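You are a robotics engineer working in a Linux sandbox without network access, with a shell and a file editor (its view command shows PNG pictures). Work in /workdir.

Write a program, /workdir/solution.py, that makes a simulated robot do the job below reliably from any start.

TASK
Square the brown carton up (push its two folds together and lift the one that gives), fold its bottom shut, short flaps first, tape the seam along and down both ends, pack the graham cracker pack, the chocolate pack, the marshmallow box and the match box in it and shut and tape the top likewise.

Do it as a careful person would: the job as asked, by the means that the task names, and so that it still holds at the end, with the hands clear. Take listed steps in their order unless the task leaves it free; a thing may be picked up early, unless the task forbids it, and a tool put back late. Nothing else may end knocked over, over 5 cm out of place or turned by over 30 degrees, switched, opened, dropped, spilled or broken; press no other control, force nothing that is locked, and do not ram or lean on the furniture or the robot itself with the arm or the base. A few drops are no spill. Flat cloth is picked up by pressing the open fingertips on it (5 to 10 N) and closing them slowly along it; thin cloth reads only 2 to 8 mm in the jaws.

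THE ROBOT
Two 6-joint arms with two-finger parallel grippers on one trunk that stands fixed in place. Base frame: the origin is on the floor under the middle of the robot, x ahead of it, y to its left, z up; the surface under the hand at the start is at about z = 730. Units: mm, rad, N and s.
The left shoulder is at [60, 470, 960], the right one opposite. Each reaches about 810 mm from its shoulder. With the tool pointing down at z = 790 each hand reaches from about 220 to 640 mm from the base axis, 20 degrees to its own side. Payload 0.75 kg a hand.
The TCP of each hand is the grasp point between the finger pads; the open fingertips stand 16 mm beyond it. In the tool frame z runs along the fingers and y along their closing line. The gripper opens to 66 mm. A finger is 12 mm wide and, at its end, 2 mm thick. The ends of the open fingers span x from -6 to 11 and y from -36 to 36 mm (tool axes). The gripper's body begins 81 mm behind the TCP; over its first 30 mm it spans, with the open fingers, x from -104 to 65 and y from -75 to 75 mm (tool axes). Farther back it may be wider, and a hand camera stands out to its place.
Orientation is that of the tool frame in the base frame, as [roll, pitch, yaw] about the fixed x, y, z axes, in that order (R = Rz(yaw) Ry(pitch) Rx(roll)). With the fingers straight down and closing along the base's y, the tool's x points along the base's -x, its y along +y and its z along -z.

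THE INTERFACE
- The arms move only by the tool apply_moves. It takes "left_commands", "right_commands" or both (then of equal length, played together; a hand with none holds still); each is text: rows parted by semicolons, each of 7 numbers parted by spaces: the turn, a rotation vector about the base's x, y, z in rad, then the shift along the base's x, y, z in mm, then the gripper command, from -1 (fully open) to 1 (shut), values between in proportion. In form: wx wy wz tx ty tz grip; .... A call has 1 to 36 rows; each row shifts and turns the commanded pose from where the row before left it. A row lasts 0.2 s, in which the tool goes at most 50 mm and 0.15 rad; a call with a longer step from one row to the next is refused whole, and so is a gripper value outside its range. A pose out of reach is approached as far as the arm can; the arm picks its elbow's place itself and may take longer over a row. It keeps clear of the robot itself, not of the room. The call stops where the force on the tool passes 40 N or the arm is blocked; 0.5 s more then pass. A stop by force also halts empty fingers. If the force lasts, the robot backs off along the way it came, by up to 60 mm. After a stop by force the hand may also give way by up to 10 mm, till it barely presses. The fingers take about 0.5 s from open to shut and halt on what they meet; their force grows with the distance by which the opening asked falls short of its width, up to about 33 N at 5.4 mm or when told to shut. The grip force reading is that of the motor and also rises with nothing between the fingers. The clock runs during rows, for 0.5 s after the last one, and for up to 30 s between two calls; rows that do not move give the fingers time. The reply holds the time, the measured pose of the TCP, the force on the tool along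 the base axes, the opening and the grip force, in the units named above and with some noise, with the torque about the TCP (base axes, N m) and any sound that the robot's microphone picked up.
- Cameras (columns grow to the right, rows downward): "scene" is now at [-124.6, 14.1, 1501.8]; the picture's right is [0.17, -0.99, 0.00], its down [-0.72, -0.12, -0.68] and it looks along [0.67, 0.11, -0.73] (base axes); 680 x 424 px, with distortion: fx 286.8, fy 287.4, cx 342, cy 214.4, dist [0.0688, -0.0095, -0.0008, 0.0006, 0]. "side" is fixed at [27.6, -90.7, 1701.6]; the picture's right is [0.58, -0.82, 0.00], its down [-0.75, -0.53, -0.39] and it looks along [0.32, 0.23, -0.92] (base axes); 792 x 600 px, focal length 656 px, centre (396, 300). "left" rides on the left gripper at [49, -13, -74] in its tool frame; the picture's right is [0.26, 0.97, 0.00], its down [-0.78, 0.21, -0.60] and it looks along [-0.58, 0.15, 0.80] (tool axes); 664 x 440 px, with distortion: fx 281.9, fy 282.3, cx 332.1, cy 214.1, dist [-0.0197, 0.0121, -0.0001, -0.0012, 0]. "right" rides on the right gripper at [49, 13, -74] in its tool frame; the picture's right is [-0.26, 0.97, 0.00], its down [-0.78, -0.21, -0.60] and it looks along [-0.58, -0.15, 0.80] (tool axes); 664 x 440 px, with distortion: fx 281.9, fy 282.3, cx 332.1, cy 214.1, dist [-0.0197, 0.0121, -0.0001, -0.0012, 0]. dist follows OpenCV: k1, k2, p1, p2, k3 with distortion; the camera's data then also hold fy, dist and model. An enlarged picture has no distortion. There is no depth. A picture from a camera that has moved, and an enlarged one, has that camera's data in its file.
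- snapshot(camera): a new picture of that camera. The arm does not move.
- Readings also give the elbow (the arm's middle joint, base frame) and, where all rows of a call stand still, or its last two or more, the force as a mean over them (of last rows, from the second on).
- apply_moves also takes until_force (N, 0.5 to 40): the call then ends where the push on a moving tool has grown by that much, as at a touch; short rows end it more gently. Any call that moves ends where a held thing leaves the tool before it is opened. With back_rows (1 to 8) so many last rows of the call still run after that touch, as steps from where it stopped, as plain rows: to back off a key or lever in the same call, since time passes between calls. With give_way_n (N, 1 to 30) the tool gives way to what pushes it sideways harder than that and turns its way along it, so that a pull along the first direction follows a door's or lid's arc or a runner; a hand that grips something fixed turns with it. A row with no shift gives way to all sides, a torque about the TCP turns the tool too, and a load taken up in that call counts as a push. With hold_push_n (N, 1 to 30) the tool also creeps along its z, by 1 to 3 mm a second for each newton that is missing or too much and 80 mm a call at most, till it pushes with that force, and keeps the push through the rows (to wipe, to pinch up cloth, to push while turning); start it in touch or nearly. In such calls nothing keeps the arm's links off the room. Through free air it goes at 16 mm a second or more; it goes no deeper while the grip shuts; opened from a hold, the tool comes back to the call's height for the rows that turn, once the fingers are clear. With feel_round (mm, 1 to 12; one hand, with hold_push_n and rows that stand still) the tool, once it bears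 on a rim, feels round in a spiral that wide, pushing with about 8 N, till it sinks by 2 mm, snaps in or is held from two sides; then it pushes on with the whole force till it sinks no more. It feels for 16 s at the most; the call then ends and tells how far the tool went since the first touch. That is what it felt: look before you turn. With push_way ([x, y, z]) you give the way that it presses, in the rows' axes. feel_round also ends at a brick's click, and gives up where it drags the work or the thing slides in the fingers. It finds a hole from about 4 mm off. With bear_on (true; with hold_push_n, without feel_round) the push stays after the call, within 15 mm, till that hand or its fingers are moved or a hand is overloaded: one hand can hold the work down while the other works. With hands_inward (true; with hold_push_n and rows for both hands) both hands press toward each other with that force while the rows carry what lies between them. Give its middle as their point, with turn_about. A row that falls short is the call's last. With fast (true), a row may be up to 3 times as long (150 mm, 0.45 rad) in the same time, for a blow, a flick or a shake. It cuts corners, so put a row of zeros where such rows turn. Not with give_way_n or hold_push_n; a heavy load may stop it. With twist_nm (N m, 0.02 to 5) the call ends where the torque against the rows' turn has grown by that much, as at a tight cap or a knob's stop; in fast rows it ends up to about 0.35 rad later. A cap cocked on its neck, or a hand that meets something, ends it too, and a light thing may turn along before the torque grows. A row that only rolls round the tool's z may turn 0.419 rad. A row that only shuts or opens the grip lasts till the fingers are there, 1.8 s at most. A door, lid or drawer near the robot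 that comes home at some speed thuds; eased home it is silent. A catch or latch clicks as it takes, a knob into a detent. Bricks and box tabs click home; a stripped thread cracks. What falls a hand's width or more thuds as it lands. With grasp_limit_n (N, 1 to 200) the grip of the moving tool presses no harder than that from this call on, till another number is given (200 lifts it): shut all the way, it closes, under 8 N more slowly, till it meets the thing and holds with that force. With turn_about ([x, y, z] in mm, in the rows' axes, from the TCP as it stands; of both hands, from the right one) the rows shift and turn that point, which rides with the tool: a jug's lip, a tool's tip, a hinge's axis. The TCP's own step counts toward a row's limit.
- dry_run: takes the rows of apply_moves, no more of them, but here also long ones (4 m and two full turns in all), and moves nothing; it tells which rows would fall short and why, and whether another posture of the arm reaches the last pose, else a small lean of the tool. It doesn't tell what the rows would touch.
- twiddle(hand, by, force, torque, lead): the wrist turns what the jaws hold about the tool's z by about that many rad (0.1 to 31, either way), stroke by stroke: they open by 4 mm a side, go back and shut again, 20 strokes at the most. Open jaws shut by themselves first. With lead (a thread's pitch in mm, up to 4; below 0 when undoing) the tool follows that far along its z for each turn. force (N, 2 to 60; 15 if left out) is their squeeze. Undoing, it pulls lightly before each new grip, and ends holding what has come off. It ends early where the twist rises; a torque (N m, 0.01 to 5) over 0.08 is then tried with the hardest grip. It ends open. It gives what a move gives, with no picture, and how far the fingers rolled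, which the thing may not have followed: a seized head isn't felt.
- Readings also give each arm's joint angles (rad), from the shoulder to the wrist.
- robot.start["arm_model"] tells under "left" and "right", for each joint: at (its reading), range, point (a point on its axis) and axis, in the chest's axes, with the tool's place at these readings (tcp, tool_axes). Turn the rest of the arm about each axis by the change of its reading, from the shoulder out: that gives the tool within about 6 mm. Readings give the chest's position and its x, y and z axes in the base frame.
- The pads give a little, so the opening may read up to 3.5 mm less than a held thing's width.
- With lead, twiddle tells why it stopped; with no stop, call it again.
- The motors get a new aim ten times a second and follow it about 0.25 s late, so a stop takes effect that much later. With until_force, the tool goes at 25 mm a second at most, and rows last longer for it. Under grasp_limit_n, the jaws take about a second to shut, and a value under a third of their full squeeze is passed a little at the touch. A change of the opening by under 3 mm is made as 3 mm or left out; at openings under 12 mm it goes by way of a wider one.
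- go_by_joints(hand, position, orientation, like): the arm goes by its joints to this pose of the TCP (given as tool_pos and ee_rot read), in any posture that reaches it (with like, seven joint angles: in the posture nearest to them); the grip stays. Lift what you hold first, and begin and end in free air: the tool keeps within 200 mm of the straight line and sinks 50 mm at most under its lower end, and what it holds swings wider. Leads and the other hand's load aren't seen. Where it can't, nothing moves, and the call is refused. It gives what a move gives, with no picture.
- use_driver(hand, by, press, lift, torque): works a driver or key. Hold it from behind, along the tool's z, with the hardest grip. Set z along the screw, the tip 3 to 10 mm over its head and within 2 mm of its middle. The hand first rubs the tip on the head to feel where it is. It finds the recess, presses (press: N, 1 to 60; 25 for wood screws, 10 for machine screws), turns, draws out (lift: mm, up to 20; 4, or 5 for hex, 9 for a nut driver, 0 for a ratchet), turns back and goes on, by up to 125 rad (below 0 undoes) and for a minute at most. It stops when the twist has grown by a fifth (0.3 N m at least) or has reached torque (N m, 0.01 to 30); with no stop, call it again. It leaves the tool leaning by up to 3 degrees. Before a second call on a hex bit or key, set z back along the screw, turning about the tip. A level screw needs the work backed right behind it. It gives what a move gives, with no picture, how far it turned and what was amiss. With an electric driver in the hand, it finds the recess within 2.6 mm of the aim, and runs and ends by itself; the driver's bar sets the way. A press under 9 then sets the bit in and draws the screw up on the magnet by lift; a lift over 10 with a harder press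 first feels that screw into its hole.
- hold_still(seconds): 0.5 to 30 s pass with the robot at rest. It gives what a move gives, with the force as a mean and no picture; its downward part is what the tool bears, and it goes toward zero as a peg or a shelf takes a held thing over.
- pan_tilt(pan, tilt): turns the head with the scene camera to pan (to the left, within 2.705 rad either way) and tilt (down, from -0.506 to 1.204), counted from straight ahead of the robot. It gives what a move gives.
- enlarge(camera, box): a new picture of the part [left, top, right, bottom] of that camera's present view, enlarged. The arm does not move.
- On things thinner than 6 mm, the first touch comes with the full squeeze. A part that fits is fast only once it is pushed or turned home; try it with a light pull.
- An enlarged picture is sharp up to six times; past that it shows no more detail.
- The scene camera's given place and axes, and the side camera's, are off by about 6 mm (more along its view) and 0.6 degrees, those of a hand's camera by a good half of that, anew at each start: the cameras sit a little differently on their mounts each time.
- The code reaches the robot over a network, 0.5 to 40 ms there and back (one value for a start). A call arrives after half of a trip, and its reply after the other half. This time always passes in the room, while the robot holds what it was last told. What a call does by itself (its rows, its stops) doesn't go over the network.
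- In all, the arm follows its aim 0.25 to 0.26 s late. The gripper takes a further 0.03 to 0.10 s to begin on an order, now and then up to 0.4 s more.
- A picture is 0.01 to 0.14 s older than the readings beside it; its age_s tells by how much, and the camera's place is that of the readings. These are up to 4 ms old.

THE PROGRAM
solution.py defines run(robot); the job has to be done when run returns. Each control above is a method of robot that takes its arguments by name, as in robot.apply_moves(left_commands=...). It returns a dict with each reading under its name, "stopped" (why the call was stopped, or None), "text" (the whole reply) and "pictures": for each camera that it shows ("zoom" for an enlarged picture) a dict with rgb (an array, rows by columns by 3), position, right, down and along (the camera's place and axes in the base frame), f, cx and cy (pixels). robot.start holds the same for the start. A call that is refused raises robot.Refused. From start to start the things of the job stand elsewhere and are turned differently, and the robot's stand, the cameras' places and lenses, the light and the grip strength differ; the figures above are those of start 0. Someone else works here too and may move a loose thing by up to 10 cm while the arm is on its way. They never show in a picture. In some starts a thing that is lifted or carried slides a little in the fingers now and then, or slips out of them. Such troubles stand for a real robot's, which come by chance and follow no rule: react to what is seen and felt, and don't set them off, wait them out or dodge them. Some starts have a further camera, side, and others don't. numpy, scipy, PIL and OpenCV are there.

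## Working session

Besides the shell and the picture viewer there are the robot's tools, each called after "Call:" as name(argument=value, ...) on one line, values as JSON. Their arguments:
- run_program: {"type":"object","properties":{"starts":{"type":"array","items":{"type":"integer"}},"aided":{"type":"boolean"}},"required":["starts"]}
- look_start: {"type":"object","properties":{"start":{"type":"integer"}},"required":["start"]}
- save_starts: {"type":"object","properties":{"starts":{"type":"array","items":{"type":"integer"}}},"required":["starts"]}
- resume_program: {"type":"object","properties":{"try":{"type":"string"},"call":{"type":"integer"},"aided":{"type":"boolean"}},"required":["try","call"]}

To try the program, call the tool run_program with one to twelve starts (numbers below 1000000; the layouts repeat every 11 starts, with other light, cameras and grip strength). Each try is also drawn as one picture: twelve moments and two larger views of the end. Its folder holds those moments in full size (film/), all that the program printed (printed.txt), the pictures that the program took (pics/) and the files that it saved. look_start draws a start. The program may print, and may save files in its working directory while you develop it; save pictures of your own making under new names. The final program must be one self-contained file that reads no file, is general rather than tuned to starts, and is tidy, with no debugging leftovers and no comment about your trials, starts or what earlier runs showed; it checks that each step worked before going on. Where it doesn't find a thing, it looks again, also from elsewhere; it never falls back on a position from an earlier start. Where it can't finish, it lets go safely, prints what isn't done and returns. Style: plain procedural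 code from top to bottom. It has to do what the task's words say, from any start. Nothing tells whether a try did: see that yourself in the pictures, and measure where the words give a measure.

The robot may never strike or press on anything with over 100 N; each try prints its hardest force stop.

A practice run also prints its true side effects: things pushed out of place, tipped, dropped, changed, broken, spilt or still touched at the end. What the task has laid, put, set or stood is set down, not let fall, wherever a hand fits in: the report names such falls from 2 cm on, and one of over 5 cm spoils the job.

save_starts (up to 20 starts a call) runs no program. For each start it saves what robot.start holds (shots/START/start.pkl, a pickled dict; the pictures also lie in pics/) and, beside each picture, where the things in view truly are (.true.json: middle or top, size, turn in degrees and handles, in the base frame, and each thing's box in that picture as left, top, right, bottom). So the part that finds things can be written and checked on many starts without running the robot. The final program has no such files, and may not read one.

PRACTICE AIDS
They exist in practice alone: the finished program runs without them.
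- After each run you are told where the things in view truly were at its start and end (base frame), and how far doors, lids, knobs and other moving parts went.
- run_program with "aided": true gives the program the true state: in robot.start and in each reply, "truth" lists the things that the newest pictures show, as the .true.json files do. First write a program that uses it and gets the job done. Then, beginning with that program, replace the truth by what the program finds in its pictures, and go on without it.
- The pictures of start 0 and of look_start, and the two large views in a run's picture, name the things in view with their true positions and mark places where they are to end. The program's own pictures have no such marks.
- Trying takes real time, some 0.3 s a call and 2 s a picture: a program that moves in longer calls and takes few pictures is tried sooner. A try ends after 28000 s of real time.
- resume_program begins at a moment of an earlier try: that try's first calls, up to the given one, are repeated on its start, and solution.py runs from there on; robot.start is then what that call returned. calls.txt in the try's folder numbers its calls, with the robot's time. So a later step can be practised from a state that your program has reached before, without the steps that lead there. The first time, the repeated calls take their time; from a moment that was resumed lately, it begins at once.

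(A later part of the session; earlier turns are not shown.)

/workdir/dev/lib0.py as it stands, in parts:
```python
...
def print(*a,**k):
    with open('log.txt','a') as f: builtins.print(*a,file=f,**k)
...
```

```bash
cd /workdir && cat src/5things.py; cat src/8erun.py
```

```text
# ---------------------------------------------------------------- the gun and the packs on the table

PACKS = {'chocolate pack': ('purple', vec(125, 50, 26)), 'match box': ('yellow', vec(85, 48, 26)),
         'graham cracker pack': ('green', vec(125, 55, 40)), 'marshmallow box': ('pink', vec(105, 56, 42))}
HUB, ROLLER = vec(34.5, 7.5, 29), vec(141.5, -50.5, 29)
RING = [vec(np.cos(a), np.sin(a), 0) for a in np.linspace(0, 2 * np.pi, 20, endpoint=False)]
HANDLE = [[x, -18 + y * b, 29 + z * c] for x in (-152, -27) for b, c in ((11, 11), (5, 17)) for y in (-1, 1) for z in (-1, 1)]
# A model lists the colours, those it may border on and the convex parts of each of a thing's pieces.
GUN = [(('roll',), ('table', 'paper'), [[HUB + 54.5 * r + z * Z for r in RING for z in (-24, 24)]]),
       (('red',), ('roll',), [[HUB + 37 * r + z * Z for r in RING for z in (23, 24)]]),
       (('red',), ('table', 'card'), [HANDLE])]
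GUN_DOCK, PACKING_STATION = vec(470, -455, 55), vec(375, -5, 0)
# A grip is the fingertips' place and the tool's orientation in the thing's own frame.
SHOVE_GRIP = vec(-60, -18, 13), DOWN
WORK_GRIP = vec(-60, -18, 15), turn(Y, -45) @ DOWN @ turn(Z, 180)


def locate(model, view, guess):
    """The pose of a thing that lies near a guess; None if it is not there."""
    rims = []
    for k, (colours, beyond, parts) in enumerate(model):
        inside = silhouette(view, placed(parts, guess))
        rims.append((view, k, *rim(view, colours, beyond, area=0.4 * inside.sum() * ('lit' in colours), within=grown(inside, 40))))
    fits = [fit_outlines(rims, lambda pose: [placed(parts, pose) for *_, parts in model], guess + turn(Z, guess[2]) @ Y * aside, (20, 20, 10))
            for aside in (0, -7, 7)]
    pose, doubt, count = max(fits, key=lambda fit: fit[2])
    (colour, *_), _, body = model[-1]
    inside, own = silhouette(view, placed(body, pose)), tidied(mask(view, colour), 3)
    area = max(inside.sum(), 1)
    past_ends = silhouette(view, placed(np.array(body) * vec(1.35, 1, 1), pose)) & ~grown(inside, 2 + 0.03 * area ** 0.5)
    filled, spilt = (own & inside).sum() / area, (own & past_ends).sum() / area
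    empty = (stretches(view, ('dull table',), 0.4 * area) & inside).sum() / area
    note('   locate', view['camera'], colour, pose, doubt, count, np.round(100 * vec(filled, empty, spilt)))
    if model is GUN:
        return pose if filled > 0.4 and count > 120 else None
    outlined = doubt.max() < 3.5 and count > 50 or view['camera'] in HANDS and filled > 0.4
    return pose if outlined and filled > 0.12 and empty < 0.18 and spilt < 0.025 else None


def find_gun():
    for view in looks(vec(480, -420, TABLE), 700):
        patches = blobs(view, 'red', 45, fill=3)[:4]
        hubs = [middle for middle, long, short, _ in patches if 55 < short and long < 100]
        handles = [middle for middle, long, short, _ in patches if long > 70]
        for hub, handle in ((a, b) for a in hubs for b in handles if 80 < np.linalg.norm(a - b) < 170):
            yaw = np.degrees(np.arctan2(*(hub - handle)[::-1])) - 11
            pose = locate(GUN, view, np.r_[hub - (turn(Z, yaw) @ HUB)[:2], yaw])
            if pose is not None:
                return pose
    raise Trouble('the tape gun is not in sight')


def pack_model(name):
    colour, size = PACKS[name]
    return [((colour, 'lit'), ('dull table', 'shade'), [block(size)])]


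def find_pack(name):
    """A pack's pose on the table, and the view that shows it."""
    colour, size = PACKS[name]
    for view in looks(vec(440, 200, TABLE), 850):
        for middle, _, _, yaw in blobs(view, colour, size[2] / 2)[:2]:
            for more in (0, 30, -30, 90):
                pose = locate(pack_model(name), view, np.r_[middle, yaw + more])
                if pose is not None:
                    return pose, view
    raise Trouble('the %s is not in sight' % name)


def gripping(pose, grip, height=0.):
    return placed(grip[0], pose) + height * Z, turn(Z, pose[2]) @ grip[1]


def take(hand, model, pose, grip, width, squeeze):
    """Look closely at a thing, from ever nearer, and shut the fingers on it. Returns its pose."""
    jaws(**{hand: 66})
    for height in (110, 65, 80, 65):
        travel(hand, gripping(pose, grip, height))
        settle(hand)
        seen = locate(model, hand_view(hand), pose)
        if seen is not None:
            before, pose = pose, seen
            if height < 100 and np.abs(pose - before).max() < 4:
                break
    need(seen is not None, 'a thing is not where it was')
    go(hand, gripping(pose, grip, 36), step=15)
    settle(hand, within=0.7)
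    for height in (24, 12, 0):
        need(go(hand, gripping(pose, grip, height), step=6) and lag(hand)[2] > -5, 'the fingers came down on something')
    settle(hand)
    jaws(**{hand: 0}, grasp_limit_n=squeeze)
    rep('   took', hand)
    need(abs(gap(hand) - width) < 5, 'the fingers missed their grip')
    return pose


def let_go(hand, opening=66):
    jaws(**{hand: opening}, grasp_limit_n=FULL_SQUEEZE)
    shift(hand, 80 * Z, step=15)


def shove_gun(goal):
    """Slide the gun over the table to a pose, and note where it came from; returns the pose that it has then."""
    for _ in range(3):
        pose = find_gun()
        if 'gun home' in state and np.all(np.abs(pose - goal) < (16, 16, 7)):
            return pose
        pose = take('right', GUN, pose, SHOVE_GRIP, 22, FULL_SQUEEZE)
        note('   gun', pose, tr('tape gun'))
        state.setdefault('gun home', pose)
        go('right', [gripping(pose + (goal - pose) * part, SHOVE_GRIP, 1) for part in np.linspace(0, 1, 7)[1:]], step=12)
        settle('right', within=2)
        let_go('right')
        park('right')
    raise Trouble('the tape gun does not stay where it is put')


def pack_grips(pose, size, leans=(0,), rolls=(0,), bulk=None, lift=110):
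    """Grips across a pack's width that the left hand can reach, clear of a bulk, the most upright first."""
    tilts = sorted(((lean, roll) for lean in leans for roll in rolls), key=lambda tilt: abs(tilt[0]) + 3 * abs(tilt[1]))
    attitudes = [turn(Y, lean) @ turn(X, roll) @ DOWN @ turn(Z, flip) for lean, roll in tilts for flip in (0, 180)]
    grips = [(vec(8 * R[0, 0], 0, min(size[2] - 14, 23 - 15 * abs(R[2, 1]))), R) for R in attitudes]
    farther = pose + 14 * unit(np.r_[pose[:2] - SHOULDER['left'][:2], 0])
    return [grip for grip in grips if in_reach('left', [gripping(pose, grip)], [bulk])
            and in_reach('left', [gripping(pose, grip, lift), gripping(farther, grip), gripping(farther, grip, lift)])]


def fetching_grips(pose, size):
    return pack_grips(pose, size, range(-30, 31, 10), (0, -6, 6), state.get('bulk'))


def packing_grips(pose, size, margin=0):
    """Upright grips on a pack that keep the hand off the carton, as it stands open for packing."""
    bulk = placed(0 * Z, PACKING_STATION), X, vec(LENGTH / 2 + 5, WIDTH / 2 + 58, HEIGHT + FLAP) + margin
    return pack_grips(pose, size, bulk=bulk, lift=175)


def best_spots(view, pose, size, spots, most):
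    """Spots for a pack, near and free ones first, where other things take up at most that share of the room it needs."""
    free = cv2.medianBlur(mask(view, 'table'), 9) | grown(silhouette(view, placed([block(size)], pose)), 5)
    room = np.stack(np.meshgrid(*[np.linspace(-0.5, 0.5, 20)] * 2, [0]), axis=-1)[:, :, 0] * (size + vec(30, 36, 0))
    taken = [(spot, 1 - mask_at(view, free, placed(room, spot)).mean()) for spot in spots]
    return [spot for spot, part in sorted(taken, key=lambda item: np.linalg.norm(item[0] - pose) + 4000 * item[1]) if part <= most]


def slide(name, pose, view):
    """Press the shut fingertips on a pack that the jaws cannot get round, and draw it to where they can."""
    size = PACKS[name][1]

    def stroke(by, lean, flip):
        top = placed(size[2] * Z, pose) - 3 * unit(by)
        return [(p, frame(leaning(-unit(by), degrees), flip * by)) for p, degrees in ((top, lean), (top + by, min(lean, 28)))]

    spots = [pose + far * turn(Z, heading) @ X for far in (30, 50, 80, 120, 170) for heading in range(0, 360, 30)]
    shifts = (spot - pose for spot in best_spots(view, pose, size, spots, 1) if fetching_grips(0.2 * pose + 0.8 * spot, size))
    strokes = (stroke(by, lean, flip) for by in shifts for lean in (35, 25, 45, 15, 53) for flip in (1, -1))
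    start, end = next((ends for ends in strokes if in_reach('left', [raised(at, height) for at in ends for height in (-12, 50)])), (None, None))
    need(start, 'there is no way to move the ' + name)
    note('   slide', end[0] - start[0], start[1][:, 2])
    jaws(left=0)
    travel('left', raised(start, 50))
    go('left', raised(start, 10))
    settle('left')
    if creep({'left': -Z}, 24, give=8, step=1.5, push=8):
        rep('   on it', 'left')
        go('left', raised(end, (aim('left')[0] - start[0])[2]), step=6)
    shift('left', 55 * Z)


def has_slid(name, grip):
    """Whether the left hand's camera shows a lifted pack well off its place in the fingers."""
    colour, size = PACKS[name]
    view, (p, R) = hand_view('left'), tip_pose('left')

    def held(numbers):
        return [[p + (block(size) - grip[0] + numbers[:3]) @ turn(Y, numbers[3]).T @ grip[1] @ R.T]]

    rims = [(view, 0, *border(1 - tidied(mask(view, colour), 3, 15), grown(silhouette(view, held(np.zeros(4))[0]), 80), 400))]
    fits = [fit_outlines(rims, held, (along, 0, 0, 0), (15, 2, 2, 15), (gate, 15, 5, 3)) for along in (0, -25, 25) for gate in (20, 80)]
    along, _, _, pitch = max(fits, key=lambda fit: fit[2] - 0.4 * abs(fit[0][0]))[0]
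    note('   in hand', along, pitch, [fit[2] for fit in fits], tr(name))
    return abs(along) > 11 or abs(pitch) > 12


def carry(name, grip, way):
    """Take a gripped pack through poses; if it slides in the fingers or meets something, put it back."""
    passed = [raised(aim('left'), 1)]
    for pose in way:
        planned = plan({'left': [pose]}, 5 if pose is way[-1] else 15)
        arrived = planned and play(planned)
        need(abs(gap('left') - PACKS[name][1][1]) < 6, 'the %s slipped from the fingers' % name)
        if not arrived or pose is way[0] and has_slid(name, grip):
            go('left', passed[::-1], step=10)
            raise Trouble('the %s did not get to its place' % name)
        passed.append(pose)
        settle('left', within=1.5)


def relay(name, pose, view):
    """Lift a pack to a free spot where it can be taken for packing."""
    size = PACKS[name][1]
    spots = [vec(x, y, pose[2] + (yaw - pose[2] + 90) % 180 - 90) for x in range(280, 620, 20) for y in range(170, 470, 20) for yaw in (0, 90)]
    spots = [spot for spot in best_spots(view, pose, size, spots, 0.04) if packing_grips(spot, size, 10)]
    ways = ((grip, spot) for grip in fetching_grips(pose, size) for spot in spots
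            if plan({'left': [gripping(pose, grip, 70), gripping(spot, grip, 70), gripping(spot, grip)]}, 30,
                    {'left': posture('left', gripping(pose, grip))}))
    grip, spot = next(ways, (None, None))
    need(grip, 'there is no free spot for the ' + name)
    pose = take('left', pack_model(name), pose, grip, size[1], PACK_SQUEEZE)
    note('   to', spot, 'grip', grip[1][:, 2])
    carry(name, grip, [gripping(pose, grip, 70)] + [gripping(spot, grip, height) for height in (70, 12, 1)])
    let_go('left')


def fetch(name):
    """A pack's pose, once it lies where it can be taken for packing: not in the carton's way, too far off or too near."""
    size = PACKS[name][1]
    for _ in range(6):
        pose, view = find_pack(name)
        note('  ', name, pose, tr(name))
        if packing_grips(pose, size):
            return pose
        if fetching_grips(pose, size):
            relay(name, pose, view)
        else:
            slide(name, pose, view)
        park('left')
    raise Trouble('the %s does not stay where it is put' % name)


def make_room():
    insist(shove_gun, GUN_DOCK)
    for name in PACKS:
        insist(fetch, name)


# ---------------------------------------------------------------- the job

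def tidy_up():
    withdraw(*HANDS)
    if 'gun home' in state:
        bring_gun(state['gun home'])


def run(robot):
    job = [('taking stock', survey), ('making room', make_room), ('squaring the carton up', lambda: insist(square)),
           ('standing it up', lambda: insist(stand_up)), ('folding the bottom shut', lambda: insist(fold_flaps)),
           ('taping the bottom', tape_seam), ('turning it over', turn_over), ('packing it', pack),
           ('folding the top shut', lambda: insist(fold_flaps)), ('taping the top', tape_seam)]
    begin(robot)
    try:
        while job:
            job[0][1]()
            del job[0]
        print('The carton is packed, shut and taped.')
    except (Trouble, robot.Refused) as trouble:
        print('Stopped, as %s. Not done: %s.' % (trouble, ', '.join(name for name, _ in job)))
    try:
        tidy_up()
    except (Trouble, robot.Refused) as trouble:
        print('Not done: putting the tape gun back, as %s.' % trouble)
```

```bash
cd /workdir && cat src/8cturn.py; grep -n "SLIP\|turn_over\|checkpoint\|== " runs/111_start10/log.txt | head -20; tail -60 runs/111_start10/log.txt | cut -c1-220
```

```text
# ---------------------------------------------------------------- turning the carton over

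ON_END_STATION, UPRIGHT_STATION = vec(375, -15, 0), vec(375, -35, -5)
FLARE = -56.


def on_end():
    """Get clear, and see whether the carton stands on one end, with its mouth toward the robot."""
    park(*HANDS)
    parts = standing(UPRIGHT, 0, 0)
    tipped, pose = see_carton([parts, [np.asarray(part) @ turn(Y, -90).T + vec(90, 0, END) for part in parts]], 110)
    stands(box=pose)
    if tipped:
        state['bulk'] = *state['bulk'][:2], vec(95, WIDTH / 2 + 5, 2 * END)
    return tipped


def tip_over():
    """Clamp the long walls near one end between the backs of the shut fingers, and lift: the carton swings onto the other end."""
    if on_end():
        return
    start = np.r_[placed(-75 * X, state['box'])[:2], state['box'][2]]

    def clamping(part, half, clearance=0):
        pose, angle = start + (ON_END_STATION + 30 * X - start) * part, np.pi / 2 * part
        side = turn(Z, pose[2]) @ Y
        back = turn(side, 82 * part - 42) @ Z
        height = (UPENDED - 58) * np.cos(angle) + (END + 75) * np.sin(angle) + clearance
        return {hand: (placed(vec(0, SIDE[hand] * half, height), pose), frame(-back - 0.445 * SIDE[hand] * side, -side)) for hand in HANDS}

    def excess():
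        return (lag('right') - lag('left')) @ unit(aim('left')[0] - aim('right')[0]) - 14

    jaws(0, 0)
    for hand in HANDS:
        travel(hand, clamping(0, 130)[hand])
    expect_box()
    move(**clamping(0, 98), step=15)
    settle(*HANDS)
    half = 94
    while excess() < 0:
        half -= 2
        need(half > 66 and move(**clamping(0, half), step=4), 'the hands do not get hold of the carton')
    for part in np.linspace(0, 1, 7)[1:]:
        move(**clamping(part, half, 16), step=12)
        note('   part', part, half, excess())
        need(excess() > -10, 'the carton slipped from the hands')
        half += np.clip(excess(), -6, 6) / 2
    move(**clamping(1, half, -4), step=4)
    move(**together([clamping(1, 105), clamping(1, 135)]), step=8)
    stands(box=ON_END_STATION)
    state['bulk'] = *state['bulk'][:2], vec(95, WIDTH / 2 + 5, 2 * END)
    need(on_end(), 'the carton did not tip over')


def set_upright():
    """Pinch the right long flap of the carton on end, and lift: the carton swings onto its bottom."""
    if not on_end():
        return
    start = np.r_[placed(-60 * X, state['box'])[:2], state['box'][2]]

    def pinching(part, clearance=0, off=0):
        pose, angle = start + (UPRIGHT_STATION + 25 * X - start) * part, np.pi / 2 * part
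        R = turn(Z, pose[2]) @ turn(Y, 90 * part - 68) @ DOWN
        height = (END + 25) * np.cos(angle) + 153 * np.sin(angle) + clearance
        return placed(vec(0, -WIDTH / 2 - BOARD / 2, height), pose) - off * R[:, 2], R

    jaws(right=56)
    travel('right', pinching(0, off=65))
    go('right', pinching(0), step=15)
    settle('right')
    jaws(right=0)
    rep('   pinched', 'right')
    need(gap('right') > 0.5, 'the fingers missed the flap')
    go('right', [pinching(part, 25) for part in np.linspace(0, 1, 5)[1:]], step=12)
    go('right', pinching(1), step=6)
    rep('   upright', 'right')
    jaws(right=40)
    go('right', pinching(1, off=70), step=15)
    stands(box=UPRIGHT_STATION)
    need(not on_end(), 'the carton did not come upright')


def turn_over():
    insist(tip_over)
    insist(set_upright)
    stands(rim=UPRIGHT, short=0, long=0)


def flare():
    """Bend both long flaps outward for good, to make room for the hand."""
    bring_box(PACKING_STATION)

    def at(angle, radius=55):
        reach, rise = radius * np.sin(np.radians(angle)), radius * np.cos(np.radians(angle))
        return {hand: (on_box(0, SIDE[hand] * (WIDTH / 2 + 33 + reach), rise), turn(Z, state['box'][2]) @ DOWN) for hand in HANDS}

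    jaws(66, 66)
    for hand in HANDS:
        travel(hand, raised(at(-25)[hand], 60))
    expect_box()
    move(**at(-25), step=15)
    settle(*HANDS)
    move(**together([at(angle) for angle in (0, 15, 30, 45, 60, 75, 92)]), step=8)
    rep('   flared')
    state['robot'].hold_still(seconds=10)
    move(**together([at(angle) for angle in (75, 60, 45, 30)]), step=10)
    move(**{hand: raised(aim(hand), 70) for hand in HANDS})
    stands(long=FLARE)
    park(*HANDS)
1:== survey call 2 t 1.5
4:== make_room call 53 t 104.5
26:== insist(square) call 126 t 193.6
39:== insist(stand_up) call 187 t 300.5
43:== insist(fold_flaps) call 206 t 340.7
57:== tape_seam call 275 t 485.4
87:== turn_over call 399 t 692.2
117:FAILED Trouble('a pose is out of reach') need:126 < travel:418 < set_upright:1811 < insist:709 < turn_over:1828 < <module>:1
   locate right red [ 469.8 -454.5   54.4] [0.5 0.3 0.3] 347 [79.  0.  0.]
   locate right red [ 469.6 -454.9   54.2] [0.3 0.3 0.2] 335 [81.  0.  0.]
   took r tip[ 448.7 -515.3  743.3] err[-0.5 -1.2  0.3] F[4. 0. 0.] gap21.9
   gun [ 469.6 -454.9   54.2] ([466.0, -461.0, 759.0], 54.0, 0)
   locate scene red [ 511.5 -422.1  -40. ] [0.4 0.4 0.2] 393 [86.  1.  0.]
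   locate right red [ 510.8 -423.7  -39.7] [0.3 0.3 0.1] 463 [69.  1.  0.]
   locate right red [ 509.9 -424.2  -39.8] [0.2 0.2 0.1] 487 [65.  1.  0.]
   took r tip[ 453.  -398.8  744.8] err[ 0.8  0.8 -0.2] F[-2. -1. -1.] gap21.9
   gun [ 509.9 -424.2  -39.8] ([505.0, -427.0, 759.0], -41.0, 0)
   swung 0.5 score 62
   box scene [ 367.3 -132.3  -12.4] [1.1 0.5 0.3] [114, 1] 500 0 true [ 366. -131.] -13 bbf=90 fbf=90 ftf=-5 lbf=90 lw=90 rbf=90 rw=90
    sighted read 125 8 40 p80 true None tq 0.17 gap 21.9
    press 7 read 109 -6 -55 p83 true None tq -0.80 gap 23.2
    up read 105 -9 -10 p83 true 130 -8 -8 p75 tq -1.05 gap 23.5 rip, rip
   swung -0.5 score 68
   box scene [ 367.1 -132.8  -12.3] [1.2 0.5 0.3] [93, 93] 381 0 true [ 366. -132.] -13 bbf=90 fbf=90 ftf=-5 lbf=90 lw=90 rbf=90 rw=90
    sighted read 120 7 41 p81 true None tq 0.28 gap 21.9
    down 2 read 94 5 11 p79 true None tq 0.23 gap 21.9
    top read 47 2 11 p75 true 45 0 11 p75 tq -0.12 gap 21.6 rip, rip, rip, rip
   box scene [ 367.7 -129.1  -12.3] [1.  0.5 0.3] [125, 125] 406 0 true [ 367. -128.] -13 bbf=90 btf=4 fbf=90 lbf=90 lw=90 rbf=90 rw=90
    top read -113 0 8 p63 true -106 -2 11 p61 tq -0.69 gap 21.9 rip, rip, rip, rip, rip, rip rip, rip
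   holding l tip[ 395.5 -140.1  919. ] err[-1.6 -4.6 22.5] F[-3.  5. 14.] gap65.3
    press 5 read -124 -2 -7 p24 true None tq 0.76 gap 22.4 rip
    down read -118 -1 -39 p24 true -132 0 -59 p31 tq 0.81 gap 23.2 rip, rip
   box scene [ 368.9 -125.8  -12.4] [1.  0.5 0.4] [134, 134] 443 1 true [ 368. -125.] -13 bbf=90 lbf=90 rbf=90
   tape [23 23 24 22 22 21 22 23 22 21 22 23 22 23 22 22 22 21 23 22 23 23 22 21 20 22 22 23 22 21 24 21 21 21 21 20 22 22 22 22 20 22 22 23 22 21 21 22 23 22 21 21 22 23 22 22 28]
   tape [23 23 23 24 23 23 24 23 23 23 22 22 16]
   tape [17 11 11 11 12 11 12 10 10 12 11 11 12]
== turn_over call 399 t 692.2
   box scene [ 370.1 -126.3  -12.5] [0.9 0.4 0.3] [174, 174, 124, 124] 421 1 true [ 368. -125.] -13 bbf=90 rbf=90
   box scene [ 369.  -125.8  -12.4] [0.9 0.4 0.3] [155, 155] 492 0 true [ 368. -125.] -13 bbf=90 fbf=90 lbf=90 lw=90 rbf=90 rw=90
   part 0.2 78 3.9
   part 0.3 80.0 -1.3
   part 0.5 79.3 0.2
   part 0.7 79.4 -0.2
   part 0.8 79.3 0.5
   part 1.0 79.5 -0.2
   box scene [414.  -18.2   3.6] [0.8 0.6 0.4] [147, 147, 136, 136] 440 1 true [463. -17.] -88 
   box scene [414.  -18.2   3.6] [0.8 0.6 0.4] [71, 19, 24, 145, 147, 147, 147, 147, 101, 101, 47, 102, 119, 119, 134, 134, 136, 136, 137, 137, 133, 133, 130, 130] 440 1 true [463. -17.] -88 
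   TROUBLE Trouble('the carton did not tip over') need:126 < tip_over:1795
   T trouble C[416, 63, 849] yaw92 tilt90 snap
   box scene [414.1 -18.3   3.6] [0.7 0.6 0.4] [147, 147, 127, 127] 475 1 true [463. -17.] -88 
   box scene [413.9 -18.1   4.1] [0.9 0.8 0.4] [113, 113] 426 1 true [463. -17.] -88 bbf=90 fbf=90 lw=90 rbf=90 rw=90
   unreachable right [351.2 -95.9 898.2] [ 0.5  0.4 -0.8] [1.01, 0.16, 2.17, -1.34, 0.23, -1.07]
   TROUBLE Trouble('a pose is out of reach') need:126 < move:289 < tip_over:1787
   T trouble C[420, 61, 849] yaw94 tilt90 btf=9 ftf=9 bbf=90 fbf=90 rbf=90 lw=90
   box scene [470.1  38.7 -40. ] [1.  0.7 0.9] [44, 50, 17, 123] 415 5 true [533. -15.] 48 
   box scene [470.8  38.8 -40.9] [0.9 0.6 0.7] [78, 46, 79, 79, 44, 50, 51, 54, 50, 49, 24, 48, 62, 126, 62, 127, 17, 123, 33, 86, 35, 75, 72, 65] 415 4 true [533. -15.] 48 
   box scene [472.1  39.6 -41.9] [0.8 0.6 0.8] [80, 65, 119, 119] 407 4 true [533. -15.] 48 
   TROUBLE Trouble('a pose is out of reach') need:126 < travel:418 < set_upright:1811
   T trouble C[555, 76, 849] yaw48 tilt90
   box scene [471.2  39.1 -41.2] [0.8 0.6 0.7] [81, 80, 132, 132] 408 4 true [533. -15.] 48 
   TROUBLE Trouble('a pose is out of reach') need:126 < travel:418 < set_upright:1811
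   T trouble C[555, 76, 849] yaw48 tilt90
   box scene [472.9  40.5 -43.1] [0.8 0.5 0.6] [74, 74, 116, 116] 413 4 true [533. -15.] 48 
   TROUBLE Trouble('a pose is out of reach') need:126 < travel:418 < set_upright:1811
   T trouble C[555, 76, 849] yaw48 tilt90
   box scene [471.9  39.5 -41.7] [0.8 0.6 0.7] [67, 67, 125, 124] 402 4 true [533. -15.] 48 
FAILED Trouble('a pose is out of reach') need:126 < travel:418 < set_upright:1811 < insist:709 < turn_over:1828 < <module>:1
   T failed C[555, 76, 849] yaw48 tilt90
```

```bash
cd /workdir && ls runs/111_start10 runs/111_start10/pics | tail -50; cat dev/off.py
```

```text
391_zoom.json
391_zoom.png
392_zoom.json
392_zoom.png
404_scene.json
404_scene.png
407_zoom.json
407_zoom.png
410_scene.json
410_scene.png
426_scene.json
426_scene.png
439_zoom.json
439_zoom.png
440_zoom.json
440_zoom.png
442_zoom.json
442_zoom.png
444_zoom.json
444_zoom.png
449_zoom.json
449_zoom.png
475_zoom.json
475_zoom.png
476_zoom.json
476_zoom.png
478_zoom.json
478_zoom.png
482_zoom.json
482_zoom.png
497_zoom.json
497_zoom.png
504_zoom.json
504_zoom.png
505_zoom.json
505_zoom.png
507_zoom.json
507_zoom.png
509_zoom.json
509_zoom.png
511_zoom.json
511_zoom.png
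513_zoom.json
513_zoom.png
515_zoom.json
515_zoom.png
517_zoom.json
517_zoom.png
519_zoom.json
519_zoom.png
# offline access to the pictures of runs
import glob,json,pickle,os,sys,numpy as np
from PIL import Image
os.chdir('/workdir')
exec(''.join(open(f).read() for f in sorted(glob.glob('src/*.py'))))
def note(*a): print(*[round(float(x),1) if isinstance(x,(float,np.floating)) else x for x in a])
def rundir(run): return f'runs/{run}' if os.path.isdir(f'runs/{run}') else sorted(glob.glob(f'runs/{run}*'))[0]
def index(run):
    out={}; f=rundir(run)+'/views.pkl'
    if os.path.exists(f):
        with open(f,'rb') as h:
            try:
                while True: r=pickle.load(h); out[r[0]]=r
            except EOFError: pass
    return out
def cal(run,cp):
    _,d,jo,me,T=pickle.load(open(f'{rundir(run)}/cp_{cp}.pkl','rb')); joint_offset.update(jo); mount_error.update(me); state.update(d); return T
def load(run,call,camera='scene'):
    ix=index(run); fs=sorted((f for f in glob.glob(f'{rundir(run)}/pics/*.png') if '/000_' not in f),key=lambda f:int(os.path.basename(f).split('_')[0]))
    ks=[k for k,r in ix.items() if r[1]]
    f=fs[len(fs)-len(ks)+ks.index(call)] if ix else glob.glob(f'{rundir(run)}/pics/{call:03d}_*.png')[0]; p=json.load(open(f[:-3]+'json')); p['rgb']=np.array(Image.open(f).convert('RGB'))
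    r=index(run).get(call)
    if r: camera=r[1]; state['reading']=r[2]; state['now']=r[3]; TRUTH.update(r[3]); joint_offset.update(r[4]); mount_error.update(r[5]); state['held']=r[6]
    return as_view(camera,p)
def draw(view,parts=(),rims=(),text=''):
    im=view['rgb'].copy()
    for part in parts:
        fl=project(view,np.asarray(part)).astype(np.float32); cv2.polylines(im,[np.round((cv2.convexHull(fl)-.5)*8).astype(np.int32)],True,(0,255,255),1,cv2.LINE_AA,3)
    for px in rims:
        for x,y in px: cv2.circle(im,(int(x),int(y)),1,(255,0,255),-1)
    cv2.putText(im,str(text),(4,14),0,.45,(255,255,0),1); return im
def sheet(ims,cols=3,scale=.8,out='pics/m.png'):
    ims=[cv2.resize(i,None,fx=scale,fy=scale,interpolation=cv2.INTER_AREA) for i in ims]; h=max(i.shape[0] for i in ims); w=max(i.shape[1] for i in ims)
    W=np.zeros((h*((len(ims)+cols-1)//cols),w*cols,3),np.uint8)
    for k,i in enumerate(ims): W[h*(k//cols):h*(k//cols)+i.shape[0],w*(k%cols):w*(k%cols)+i.shape[1]]=i
    Image.fromarray(W).save(out)
```

```bash
cd /workdir && python3 - <<'E'
from PIL import Image
ims=[Image.open(f'runs/111_start10/pics/{n}_zoom.png').convert('RGB') for n in (449,475,478,504)]
w=max(i.width for i in ims);h=max(i.height for i in ims)
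W=Image.new('RGB',(2*w,2*h))
for k,i in enumerate(ims): W.paste(i,((k%2)*w,(k//2)*h))
W=W.resize((1200,int(1200*h/w))); W.save('pics/m.png'); print(w,h)
E
cat src/4survey.py
```

```text
680 423


# ---------------------------------------------------------------- taking stock

PARKED = {'left': (vec(260, 520, 1050), DOWN), 'right': (vec(260, -520, 1050), DOWN)}
LENS = {'left': vec(49, -13, -74), 'right': vec(49, 13, -74)}
GAZE = {'left': vec(-0.40, 0.10, 0.91), 'right': vec(-0.40, -0.10, 0.91)}
SIDE = {'left': 1, 'right': -1}
PACK_SQUEEZE, FULL_SQUEEZE = 12, 200


def parked(hand):
    return np.linalg.norm(aim(hand)[0] - PARKED[hand][0]) < 15


def park(*hands):
    for hand in hands:
        if not parked(hand):
            travel(hand, PARKED[hand])


def withdraw(*hands):
    """Let go, and take hands up and away."""
    jaws(**dict.fromkeys(hands, 66), grasp_limit_n=FULL_SQUEEZE)
    for hand in hands:
        p, R = aim(hand)
        ways = ({hand: [(p + way, R)]} for way in (70 * Z, 70 * unit(Z - R[:, 2]), -70 * R[:, 2], 20 * Z))
        if not parked(hand):
            play(next(filter(None, (plan(way, 12) for way in ways)), {hand: [state[hand]['q']]}))
    park(*hands)


def insist(step, *arguments):
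    """Do a step that begins with a new look; after trouble, get clear and begin it anew."""
    for _ in range(3):
        try:
            return step(*arguments)
        except Trouble as trouble:
            note('   TROUBLE', repr(trouble), where(trouble)); dlook(w=900, tag='trouble')
            print('Trying again, as %s.' % trouble)
            withdraw(*HANDS)
    return step(*arguments)


def viewpoint(hand, place, target, roll):
    """The fingertip pose that puts a hand's camera at a place, with a target in the free part of its picture."""
    R = frame(target - place, Y) @ turn(Z, roll) @ frame(GAZE[hand], Y).T
    return place + R @ (TIP * Z - LENS[hand]), R


def view_from(hand, places, target):
    """Take a parked hand's camera to one of these places for a picture of a target; None if it gets to none."""
    poses = [viewpoint(hand, place, target, roll) for place in places for roll in range(0, 360, 30)]
    poses = [pose for pose in poses if ease(hand, pose) > 0 and clear(hand, [posture(hand, pose)])]
    if not poses:
        return None
    travel(hand, max(poses, key=lambda pose: min(ease(hand, pose), 0.25)))
    view = hand_view(hand)
    park(hand)
    return view


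def looks(point, width):
    """Views of a place, as they are asked for: from the head, close and wide, then from the hands that are free."""
    yield scene_view(point, width)
    yield scene_view(point, 1.5 * width)
    for hand in sorted(filter(parked, HANDS), key=lambda hand: -SIDE[hand] * point[1]):
        view = view_from(hand, [vec(x, point[1] + SIDE[hand] * y, 1100) for x in (380, 300) for y in (60, 160)], point)
        if view:
            yield view


def find_flat():
    """The flat carton's pose: the middle of its left fold, and the yaw of the way to the right one."""
    for view in looks(vec(400, -60, TABLE), 900):
        for middle, long, short, yaw in blobs(view, 'card', 8, fill=7, least=19):
            if 340 < long < 440 and 170 < short < 310:
                yaw = yaw % 180 - 180
                guess = np.r_[middle - 195 * (turn(Z, yaw) @ X)[:2], yaw]
                pose, _, count = fit_outlines([(view, 0, *rim(view, ('card',)))], lambda pose: [placed(lying(2), pose)], guess, (20, 20, 5))
                if count > 50:
                    return pose, view
    raise Trouble('the flat carton is not in sight')


def survey():
    """Look at the flat carton from many postures, to learn where the hands and the cameras truly are."""
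    jaws(66, 66)
    park(*HANDS)
    state['robot'].pan_tilt(pan=-0.04, tilt=0.9)
    state['scene'] = as_view('scene', state['robot'].snapshot(camera='scene')['pictures']['scene'])
    for _ in range(3):
        flat, overview = find_flat()
        middle, views = placed(195 * X, flat), [overview]
        for hand in HANDS:
            places = [vec(x, SIDE[hand] * y, z) for x, y, z in ((250, 0, 1020), (300, 170, 1040), (460, 120, 1060), (390, -40, 1080))]
            poses = [viewpoint(hand, place, middle, roll) for place in places for roll in range(0, 360, 45)]
            options = [q for q in (posture(hand, pose) for pose in poses) if q is not None and clear(hand, [q])]
            chosen = options[:1]
            while len(chosen) < 10:
                chosen.append(max(options, key=lambda q: min(np.abs((q - c) * vec(2, 2, 2, 2, 2, 1)).sum() for c in chosen)))
            while chosen:
                chosen.sort(key=lambda q: -np.abs(q - state[hand]['q']).max())
                way = blend(state[hand]['q'], chosen.pop())
                if clear(hand, way) and play({hand: way}):
                    views.append(hand_view(hand))
            park(hand)
        if np.abs(find_flat()[0] - flat).max() < 6:
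            break
    count = calibrate(views, flat)
    note('calibrated', len(views), count, 'offsets', np.degrees(np.r_[joint_offset['left'], joint_offset['right']]), 'scene', mount_error['scene'][:3], np.degrees(mount_error['scene'][3:]))
    for hand in HANDS:
        state[hand]['q'] = state[hand]['q'] + joint_offset[hand]
    need(count > 40 * len(views), 'the cameras do not agree about the carton')
    state['edge'] = np.median(PLAN[0, table_top(overview)[np.abs(PLAN[:, 0, 1] + 60) < 200].argmax(axis=1), 0])
    note('edge', state['edge'])
```

View /workdir/pics/m.png

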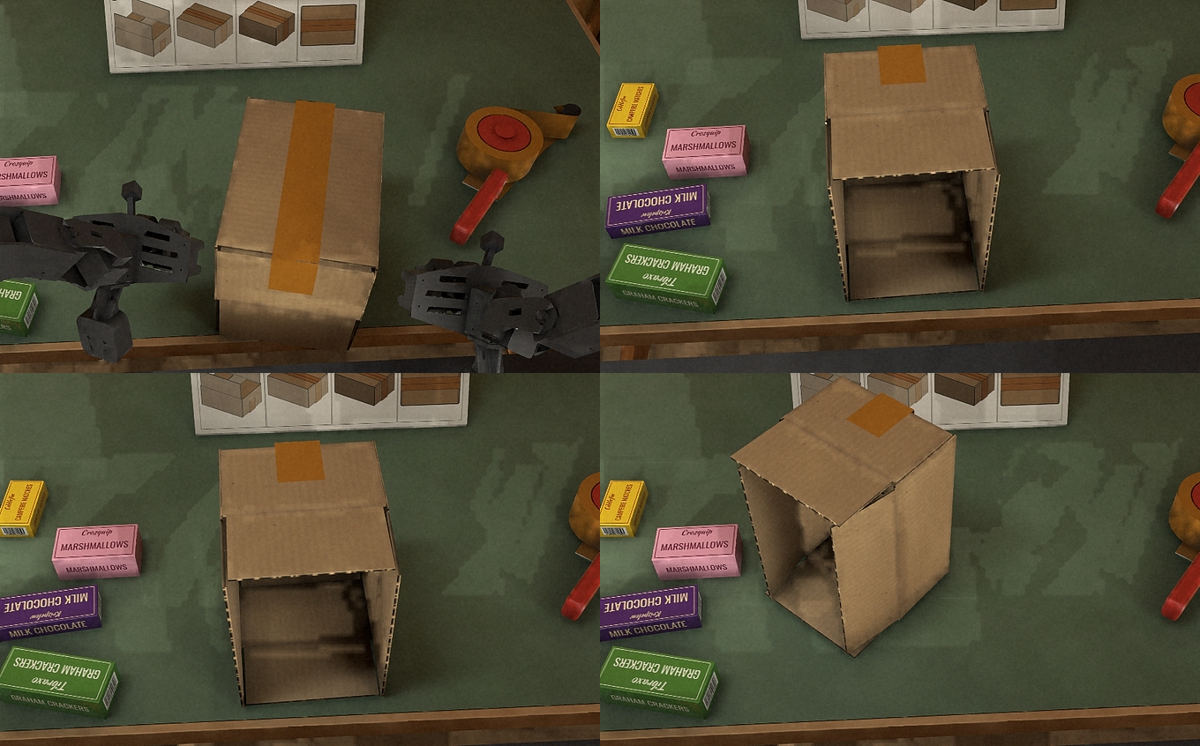

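```bash
cd /workdir && grep -n "def see_carton" -A42 src/*.py | cut -d- -f3- | cut -c1-220; grep -n "def fit_outlines" -A34 src/3see.py | cut -c1-220
```

```text
src/7flaps.py:44:def see_carton(shapes, height):
    """Look for the carton, first as it last stood, then turned any way."""
    for view in looks(placed(height * Z, state['box']), 680):
        found = fit_carton(view, shapes)
        if not found or np.abs(found[1] - state['box']).max() > 15:
            found = fit_carton(view, shapes, range(-60, 91, 30))
        if found:
            return found
    raise Trouble('the carton is not in sight')


def box_parts():
    return standing(state['rim'], state['short'], state['long'])


def find_box():
    """Look where the carton stands now."""
    stands(box=see_carton([box_parts()], state['rim'] - 20)[1])


def expect_box():
    """With the hands at the ready, see that nobody has moved the carton meanwhile."""
    found = fit_carton(scene_view(on_box(0, 0, -20), 680), [box_parts()])
    need(not found or np.abs(found[1] - state['box']).max() < 15, 'the carton has been moved')


def on_box(x, y, z):
    """A point given along the seam, to its left and above the rim."""
    return placed(vec(x, y, state['rim'] + z), state['box'])


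def box_axes():
    return turn(Z, state['box'][2]) @ X, turn(Z, state['box'][2]) @ Y


def pushing(toward, lean):
    """Tool orientation that leans on the fingers' edge, the tips ahead and the camera below."""
    return edgewise(unit(toward), lean) @ turn(Z, 180)


def on_flap(crease, inward, angle, radius, off, R):
    """The pose of shut fingers that touch the outer face of a flap, bent inward by an angle."""
    along = np.sin(np.radians(angle)) * inward + np.cos(np.radians(angle)) * Z
138:def fit_outlines(rims, shapes, guess, spread, gates=(40, 15, 5, 2.5)):
139-    """Fit numbers to rims (view, shape's name, pixels, outward); shapes(numbers) gives the parts under each name.
140-
141-    Returns the numbers, their uncertainty and how many pixels agree."""
142-    guess, spread = np.asarray(guess, float), np.asarray(spread, float)
143-    scaled = np.zeros(len(guess))
144-    for gate in gates:
145-        parts, kept = shapes(guess + spread * scaled), []
146-        for view, name, pixels, outward in rims:
147-            distance, facing = off_outline(view, parts[name], pixels)
148-            kept.append((view, name, pixels[(np.abs(distance) < gate) & ((facing * outward).sum(axis=1) > 0.7)]))
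149-
150-        def misses(numbers):
151-            parts = shapes(guess + spread * numbers)
152-            distance = np.concatenate([off_outline(view, parts[name], pixels)[0] for view, name, pixels in kept])
153-            return np.r_[np.sign(distance) * np.sqrt(np.log1p((5 * distance / gate) ** 2)) * gate / 15, numbers]
154-
155-        solved = least_squares(misses, scaled, diff_step=None, max_nfev=12, ftol=1e-3, method='trf')
156-        scaled = solved.x
157-    doubt = spread * np.sqrt(np.diag(np.linalg.inv(solved.jac.T @ solved.jac)))
158-    shapes(guess + spread * scaled)
159-    return guess + spread * scaled, doubt, sum(len(pixels) for _, _, pixels in kept)
160-
161-
162-def placed(parts, pose):
163-    """Parts given about a point on the table, put at a pose (x, y, yaw in degrees)."""
164-    return np.asarray(parts) @ turn(Z, pose[2]).T + vec(pose[0], pose[1], TABLE)
165-
166-
167-def slab(start, end, half):
168-    """A board that runs from one (x, z) to another, with its inner face there, `half` to either side in y."""
169-    along = unit(np.subtract(end, start))
170-    return [[x - along[1] * t, y, z + along[0] * t] for x, z in (start, end) for y in (-half, half) for t in (0, BOARD)]
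171-
172-
```

```bash
cd /workdir && for d in runs/10[3-6]_* runs/111_*; do awk -v d=$(basename $d) '/^== turn_over/{f=1;next} /^== /{f=0} f&&/box scene/{match($0,/\] \[[0-9, ]+\] [0-9]+ [0-9]+/); s=substr($0,RSTART+2,RLENGTH-2); n=split(s,a,","); if(n==4||n>8) o=o" "(n>8?"LONG":s)} END{if(o!="")print d,o}' $d/log.txt 2>/dev/null; done | cut -c1-200
```

```text
103_start34  [209, 209, 180, 180] 445 0 [147, 95, 199, 199] 428 1 [157, 158, 210, 210] 441 1 [198, 198, 111, 114] 424 0
103_start44  [177, 177, 136, 136] 437 1 [118, 118, 156, 156] 379 0 [111, 111, 146, 146] 376 1 [217, 217, 73, 129] 466 1
103_start45  [216, 216, 133, 133] 495 1 [122, 122, 166, 166] 400 1 [91, 119, 168, 168] 425 1 [198, 198, 129, 122] 487 1
103_start46  [188, 188, 136, 132] 464 1 [115, 124, 203, 203] 496 1 [88, 82, 158, 158] 395 1 [204, 204, 99, 97] 459 0
103_start47  [197, 197, 113, 75] 447 1 [134, 134, 194, 194] 474 2 [106, 106, 191, 191] 458 2 [165, 165, 102, 103] 391 0
103_start48  [195, 195, 143, 146] 412 0 [149, 149, 282, 282] 480 1 [143, 143, 280, 280] 500 1 [275, 275, 184, 152] 464 0
103_start49  [147, 147, 41, 109] 387 0 [89, 88, 154, 154] 386 0 [113, 113, 135, 135] 392 0 [177, 177, 110, 110] 454 1
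103_start50  [197, 197, 67, 128] 490 1 [138, 138, 154, 154] 383 1 [125, 125, 142, 142] 384 1 [191, 191, 74, 108] 495 0
103_start51  [178, 178, 129, 129] 413 0 [86, 87, 165, 165] 400 0 [124, 124, 176, 176] 381 0 [174, 174, 122, 121] 462 0
103_start52  [161, 106, 75, 105] 408 2 [185, 185, 202, 202] 494 1 [188, 188, 205, 205] 492 1 [191, 113, 119, 67] 463 1
103_start53  [182, 182, 109, 109] 420 0 [98, 94, 185, 185] 449 1 [102, 102, 190, 190] 450 1 [162, 162, 85, 85] 428 0
103_start54  [181, 181, 126, 126] 426 0 [96, 96, 214, 214] 444 0 [100, 100, 209, 209] 435 0 [222, 222, 125, 125] 472 0
104_start27  [166, 166, 109, 109] 443 1 [145, 145, 192, 192] 478 0 [150, 150, 193, 193] 480 0 [174, 174, 111, 111] 439 0
104_start47  [199, 199, 144, 144] 473 1 [117, 117, 186, 186] 479 2 [149, 149, 169, 169] 451 2 [217, 217, 118, 120] 492 1
104_start49  [166, 166, 113, 113] 425 1 [113, 113, 200, 200] 498 0 [109, 108, 194, 194] 492 0 [182, 182, 113, 113] 426 1
104_start55  [165, 165, 118, 83] 431 0 [152, 123, 192, 120] 473 0 [160, 121, 193, 193] 491 0 [190, 190, 130, 130] 452 0
104_start56  [187, 187, 101, 101] 402 1 [132, 131, 165, 165] 442 1 [112, 112, 157, 157] 443 1 [185, 185, 76, 76] 443 1
104_start57  [162, 162, 100, 82] 418 1 [137, 127, 196, 196] 484 0 [102, 102, 151, 151] 375 1 [178, 178, 66, 97] 442 1
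104_start58  [176, 176, 124, 124] 457 1 [91, 91, 194, 194] 468 1 [128, 128, 198, 198] 472 1 [167, 167, 92, 93] 389 0
104_start59  [216, 216, 109, 108] 476 1 [149, 149, 156, 156] 376 1 [184, 145, 195, 195] 493 1 [228, 195, 120, 126] 498 2
104_start60  [180, 180, 82, 114] 497 1 [85, 74, 160, 160] 409 0 [94, 94, 168, 168] 406 1 [163, 163, 100, 53] 471 0
104_start61  [147, 147, 60, 102] 397 0 [110, 110, 170, 170] 391 1 [108, 108, 162, 162] 425 1 [145, 145, 45, 87] 403 0
104_start62  [164, 164, 129, 129] 440 0 [65, 106, 147, 147] 398 0 [110, 110, 154, 154] 418 0 [169, 169, 130, 130] 465 0
104_start63  [163, 163, 94, 75] 415 0 [109, 109, 151, 151] 412 0 [103, 103, 154, 154] 423 1 [191, 191, 109, 47] 455 0
105_start27  [170, 170, 102, 102] 445 1 [143, 143, 183, 183] 455 0 [148, 148, 187, 187] 493 0 [164, 164, 100, 100] 454 1
105_start56  [190, 190, 98, 98] 412 1 [135, 135, 174, 174] 448 1 [118, 118, 167, 167] 477 1 [187, 187, 86, 86] 427 1
105_start61  [151, 151, 46, 111] 405 0 [110, 110, 160, 160] 398 0 [125, 125, 158, 158] 390 0 [144, 144, 38, 92] 404 0
105_start64  [171, 171, 103, 103] 408 0 [122, 122, 189, 189] 401 0 [124, 124, 204, 204] 406 0 [188, 188, 99, 96] 405 0
105_start67  [215, 215, 192, 192] 457 1 [162, 162, 219, 219] 392 0 [203, 203, 276, 276] 454 0 [228, 228, 154, 139] 478 0
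105_start68  [206, 206, 100, 144] 488 0 [99, 99, 234, 234] 475 0 [147, 96, 233, 233] 489 0 [154, 154, 56, 58] 419 0
105_start69  [196, 196, 85, 141] 485 0 [119, 119, 143, 143] 401 2 [154, 154, 184, 184] 492 2 [159, 159, 94, 95] 412 1
105_start70  [226, 226, 184, 184] 467 1 [104, 103, 148, 148] 388 0 [126, 126, 168, 168] 384 0 [179, 179, 114, 117] 381 0
105_start71  [161, 161, 91, 91] 403 1 [141, 141, 222, 222] 472 1 [145, 145, 232, 232] 476 1 [186, 186, 101, 89] 399 1
105_start72  [163, 128, 93, 92] 429 1 [98, 99, 186, 186] 394 1 [111, 110, 182, 182] 405 1 [211, 135, 66, 52] 480 1
111_start0  [165, 165, 102, 102] 411 1 [141, 125, 187, 137] 456 1 [147, 136, 190, 137] 452 0 [169, 169, 91, 40] 416 0
111_start1  [225, 225, 139, 139] 454 1 [190, 190, 206, 206] 493 1 [148, 148, 157, 157] 394 1 [235, 235, 133, 134] 468 1
111_start10  [174, 174, 124, 124] 421 1 [147, 147, 136, 136] 440 1 LONG [147, 147, 127, 127] 475 1 [44, 50, 17, 123] 415 5 LONG [80, 65, 119, 119] 407 4 [81, 80, 132, 132] 408 4 [74, 74, 116, 116] 413
111_start2  [151, 151, 81, 81] 403 0 [157, 156, 188, 188] 488 1 [108, 108, 147, 147] 381 1 [176, 176, 101, 91] 441 0
111_start4  [213, 213, 168, 168] 440 0 [168, 168, 234, 234] 485 0 [164, 164, 224, 224] 489 0 [225, 225, 161, 161] 466 0
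111_start5  [178, 178, 119, 119] 440 1 [141, 75, 191, 191] 452 0 [136, 136, 191, 191] 464 0 [177, 177, 103, 103] 401 1
111_start6  [193, 193, 70, 151] 481 0 [155, 155, 209, 209] 489 0 [156, 156, 214, 214] 498 1 [173, 173, 49, 107] 468 0
111_start7  [227, 227, 164, 164] 486 0 [135, 135, 191, 191] 388 0 [109, 109, 236, 236] 489 0 [170, 170, 112, 112] 409 0
111_start8  [142, 87, 61, 84] 426 1 [120, 120, 167, 167] 444 1 [119, 119, 172, 172] 439 1 [211, 211, 108, 39] 485 1
```

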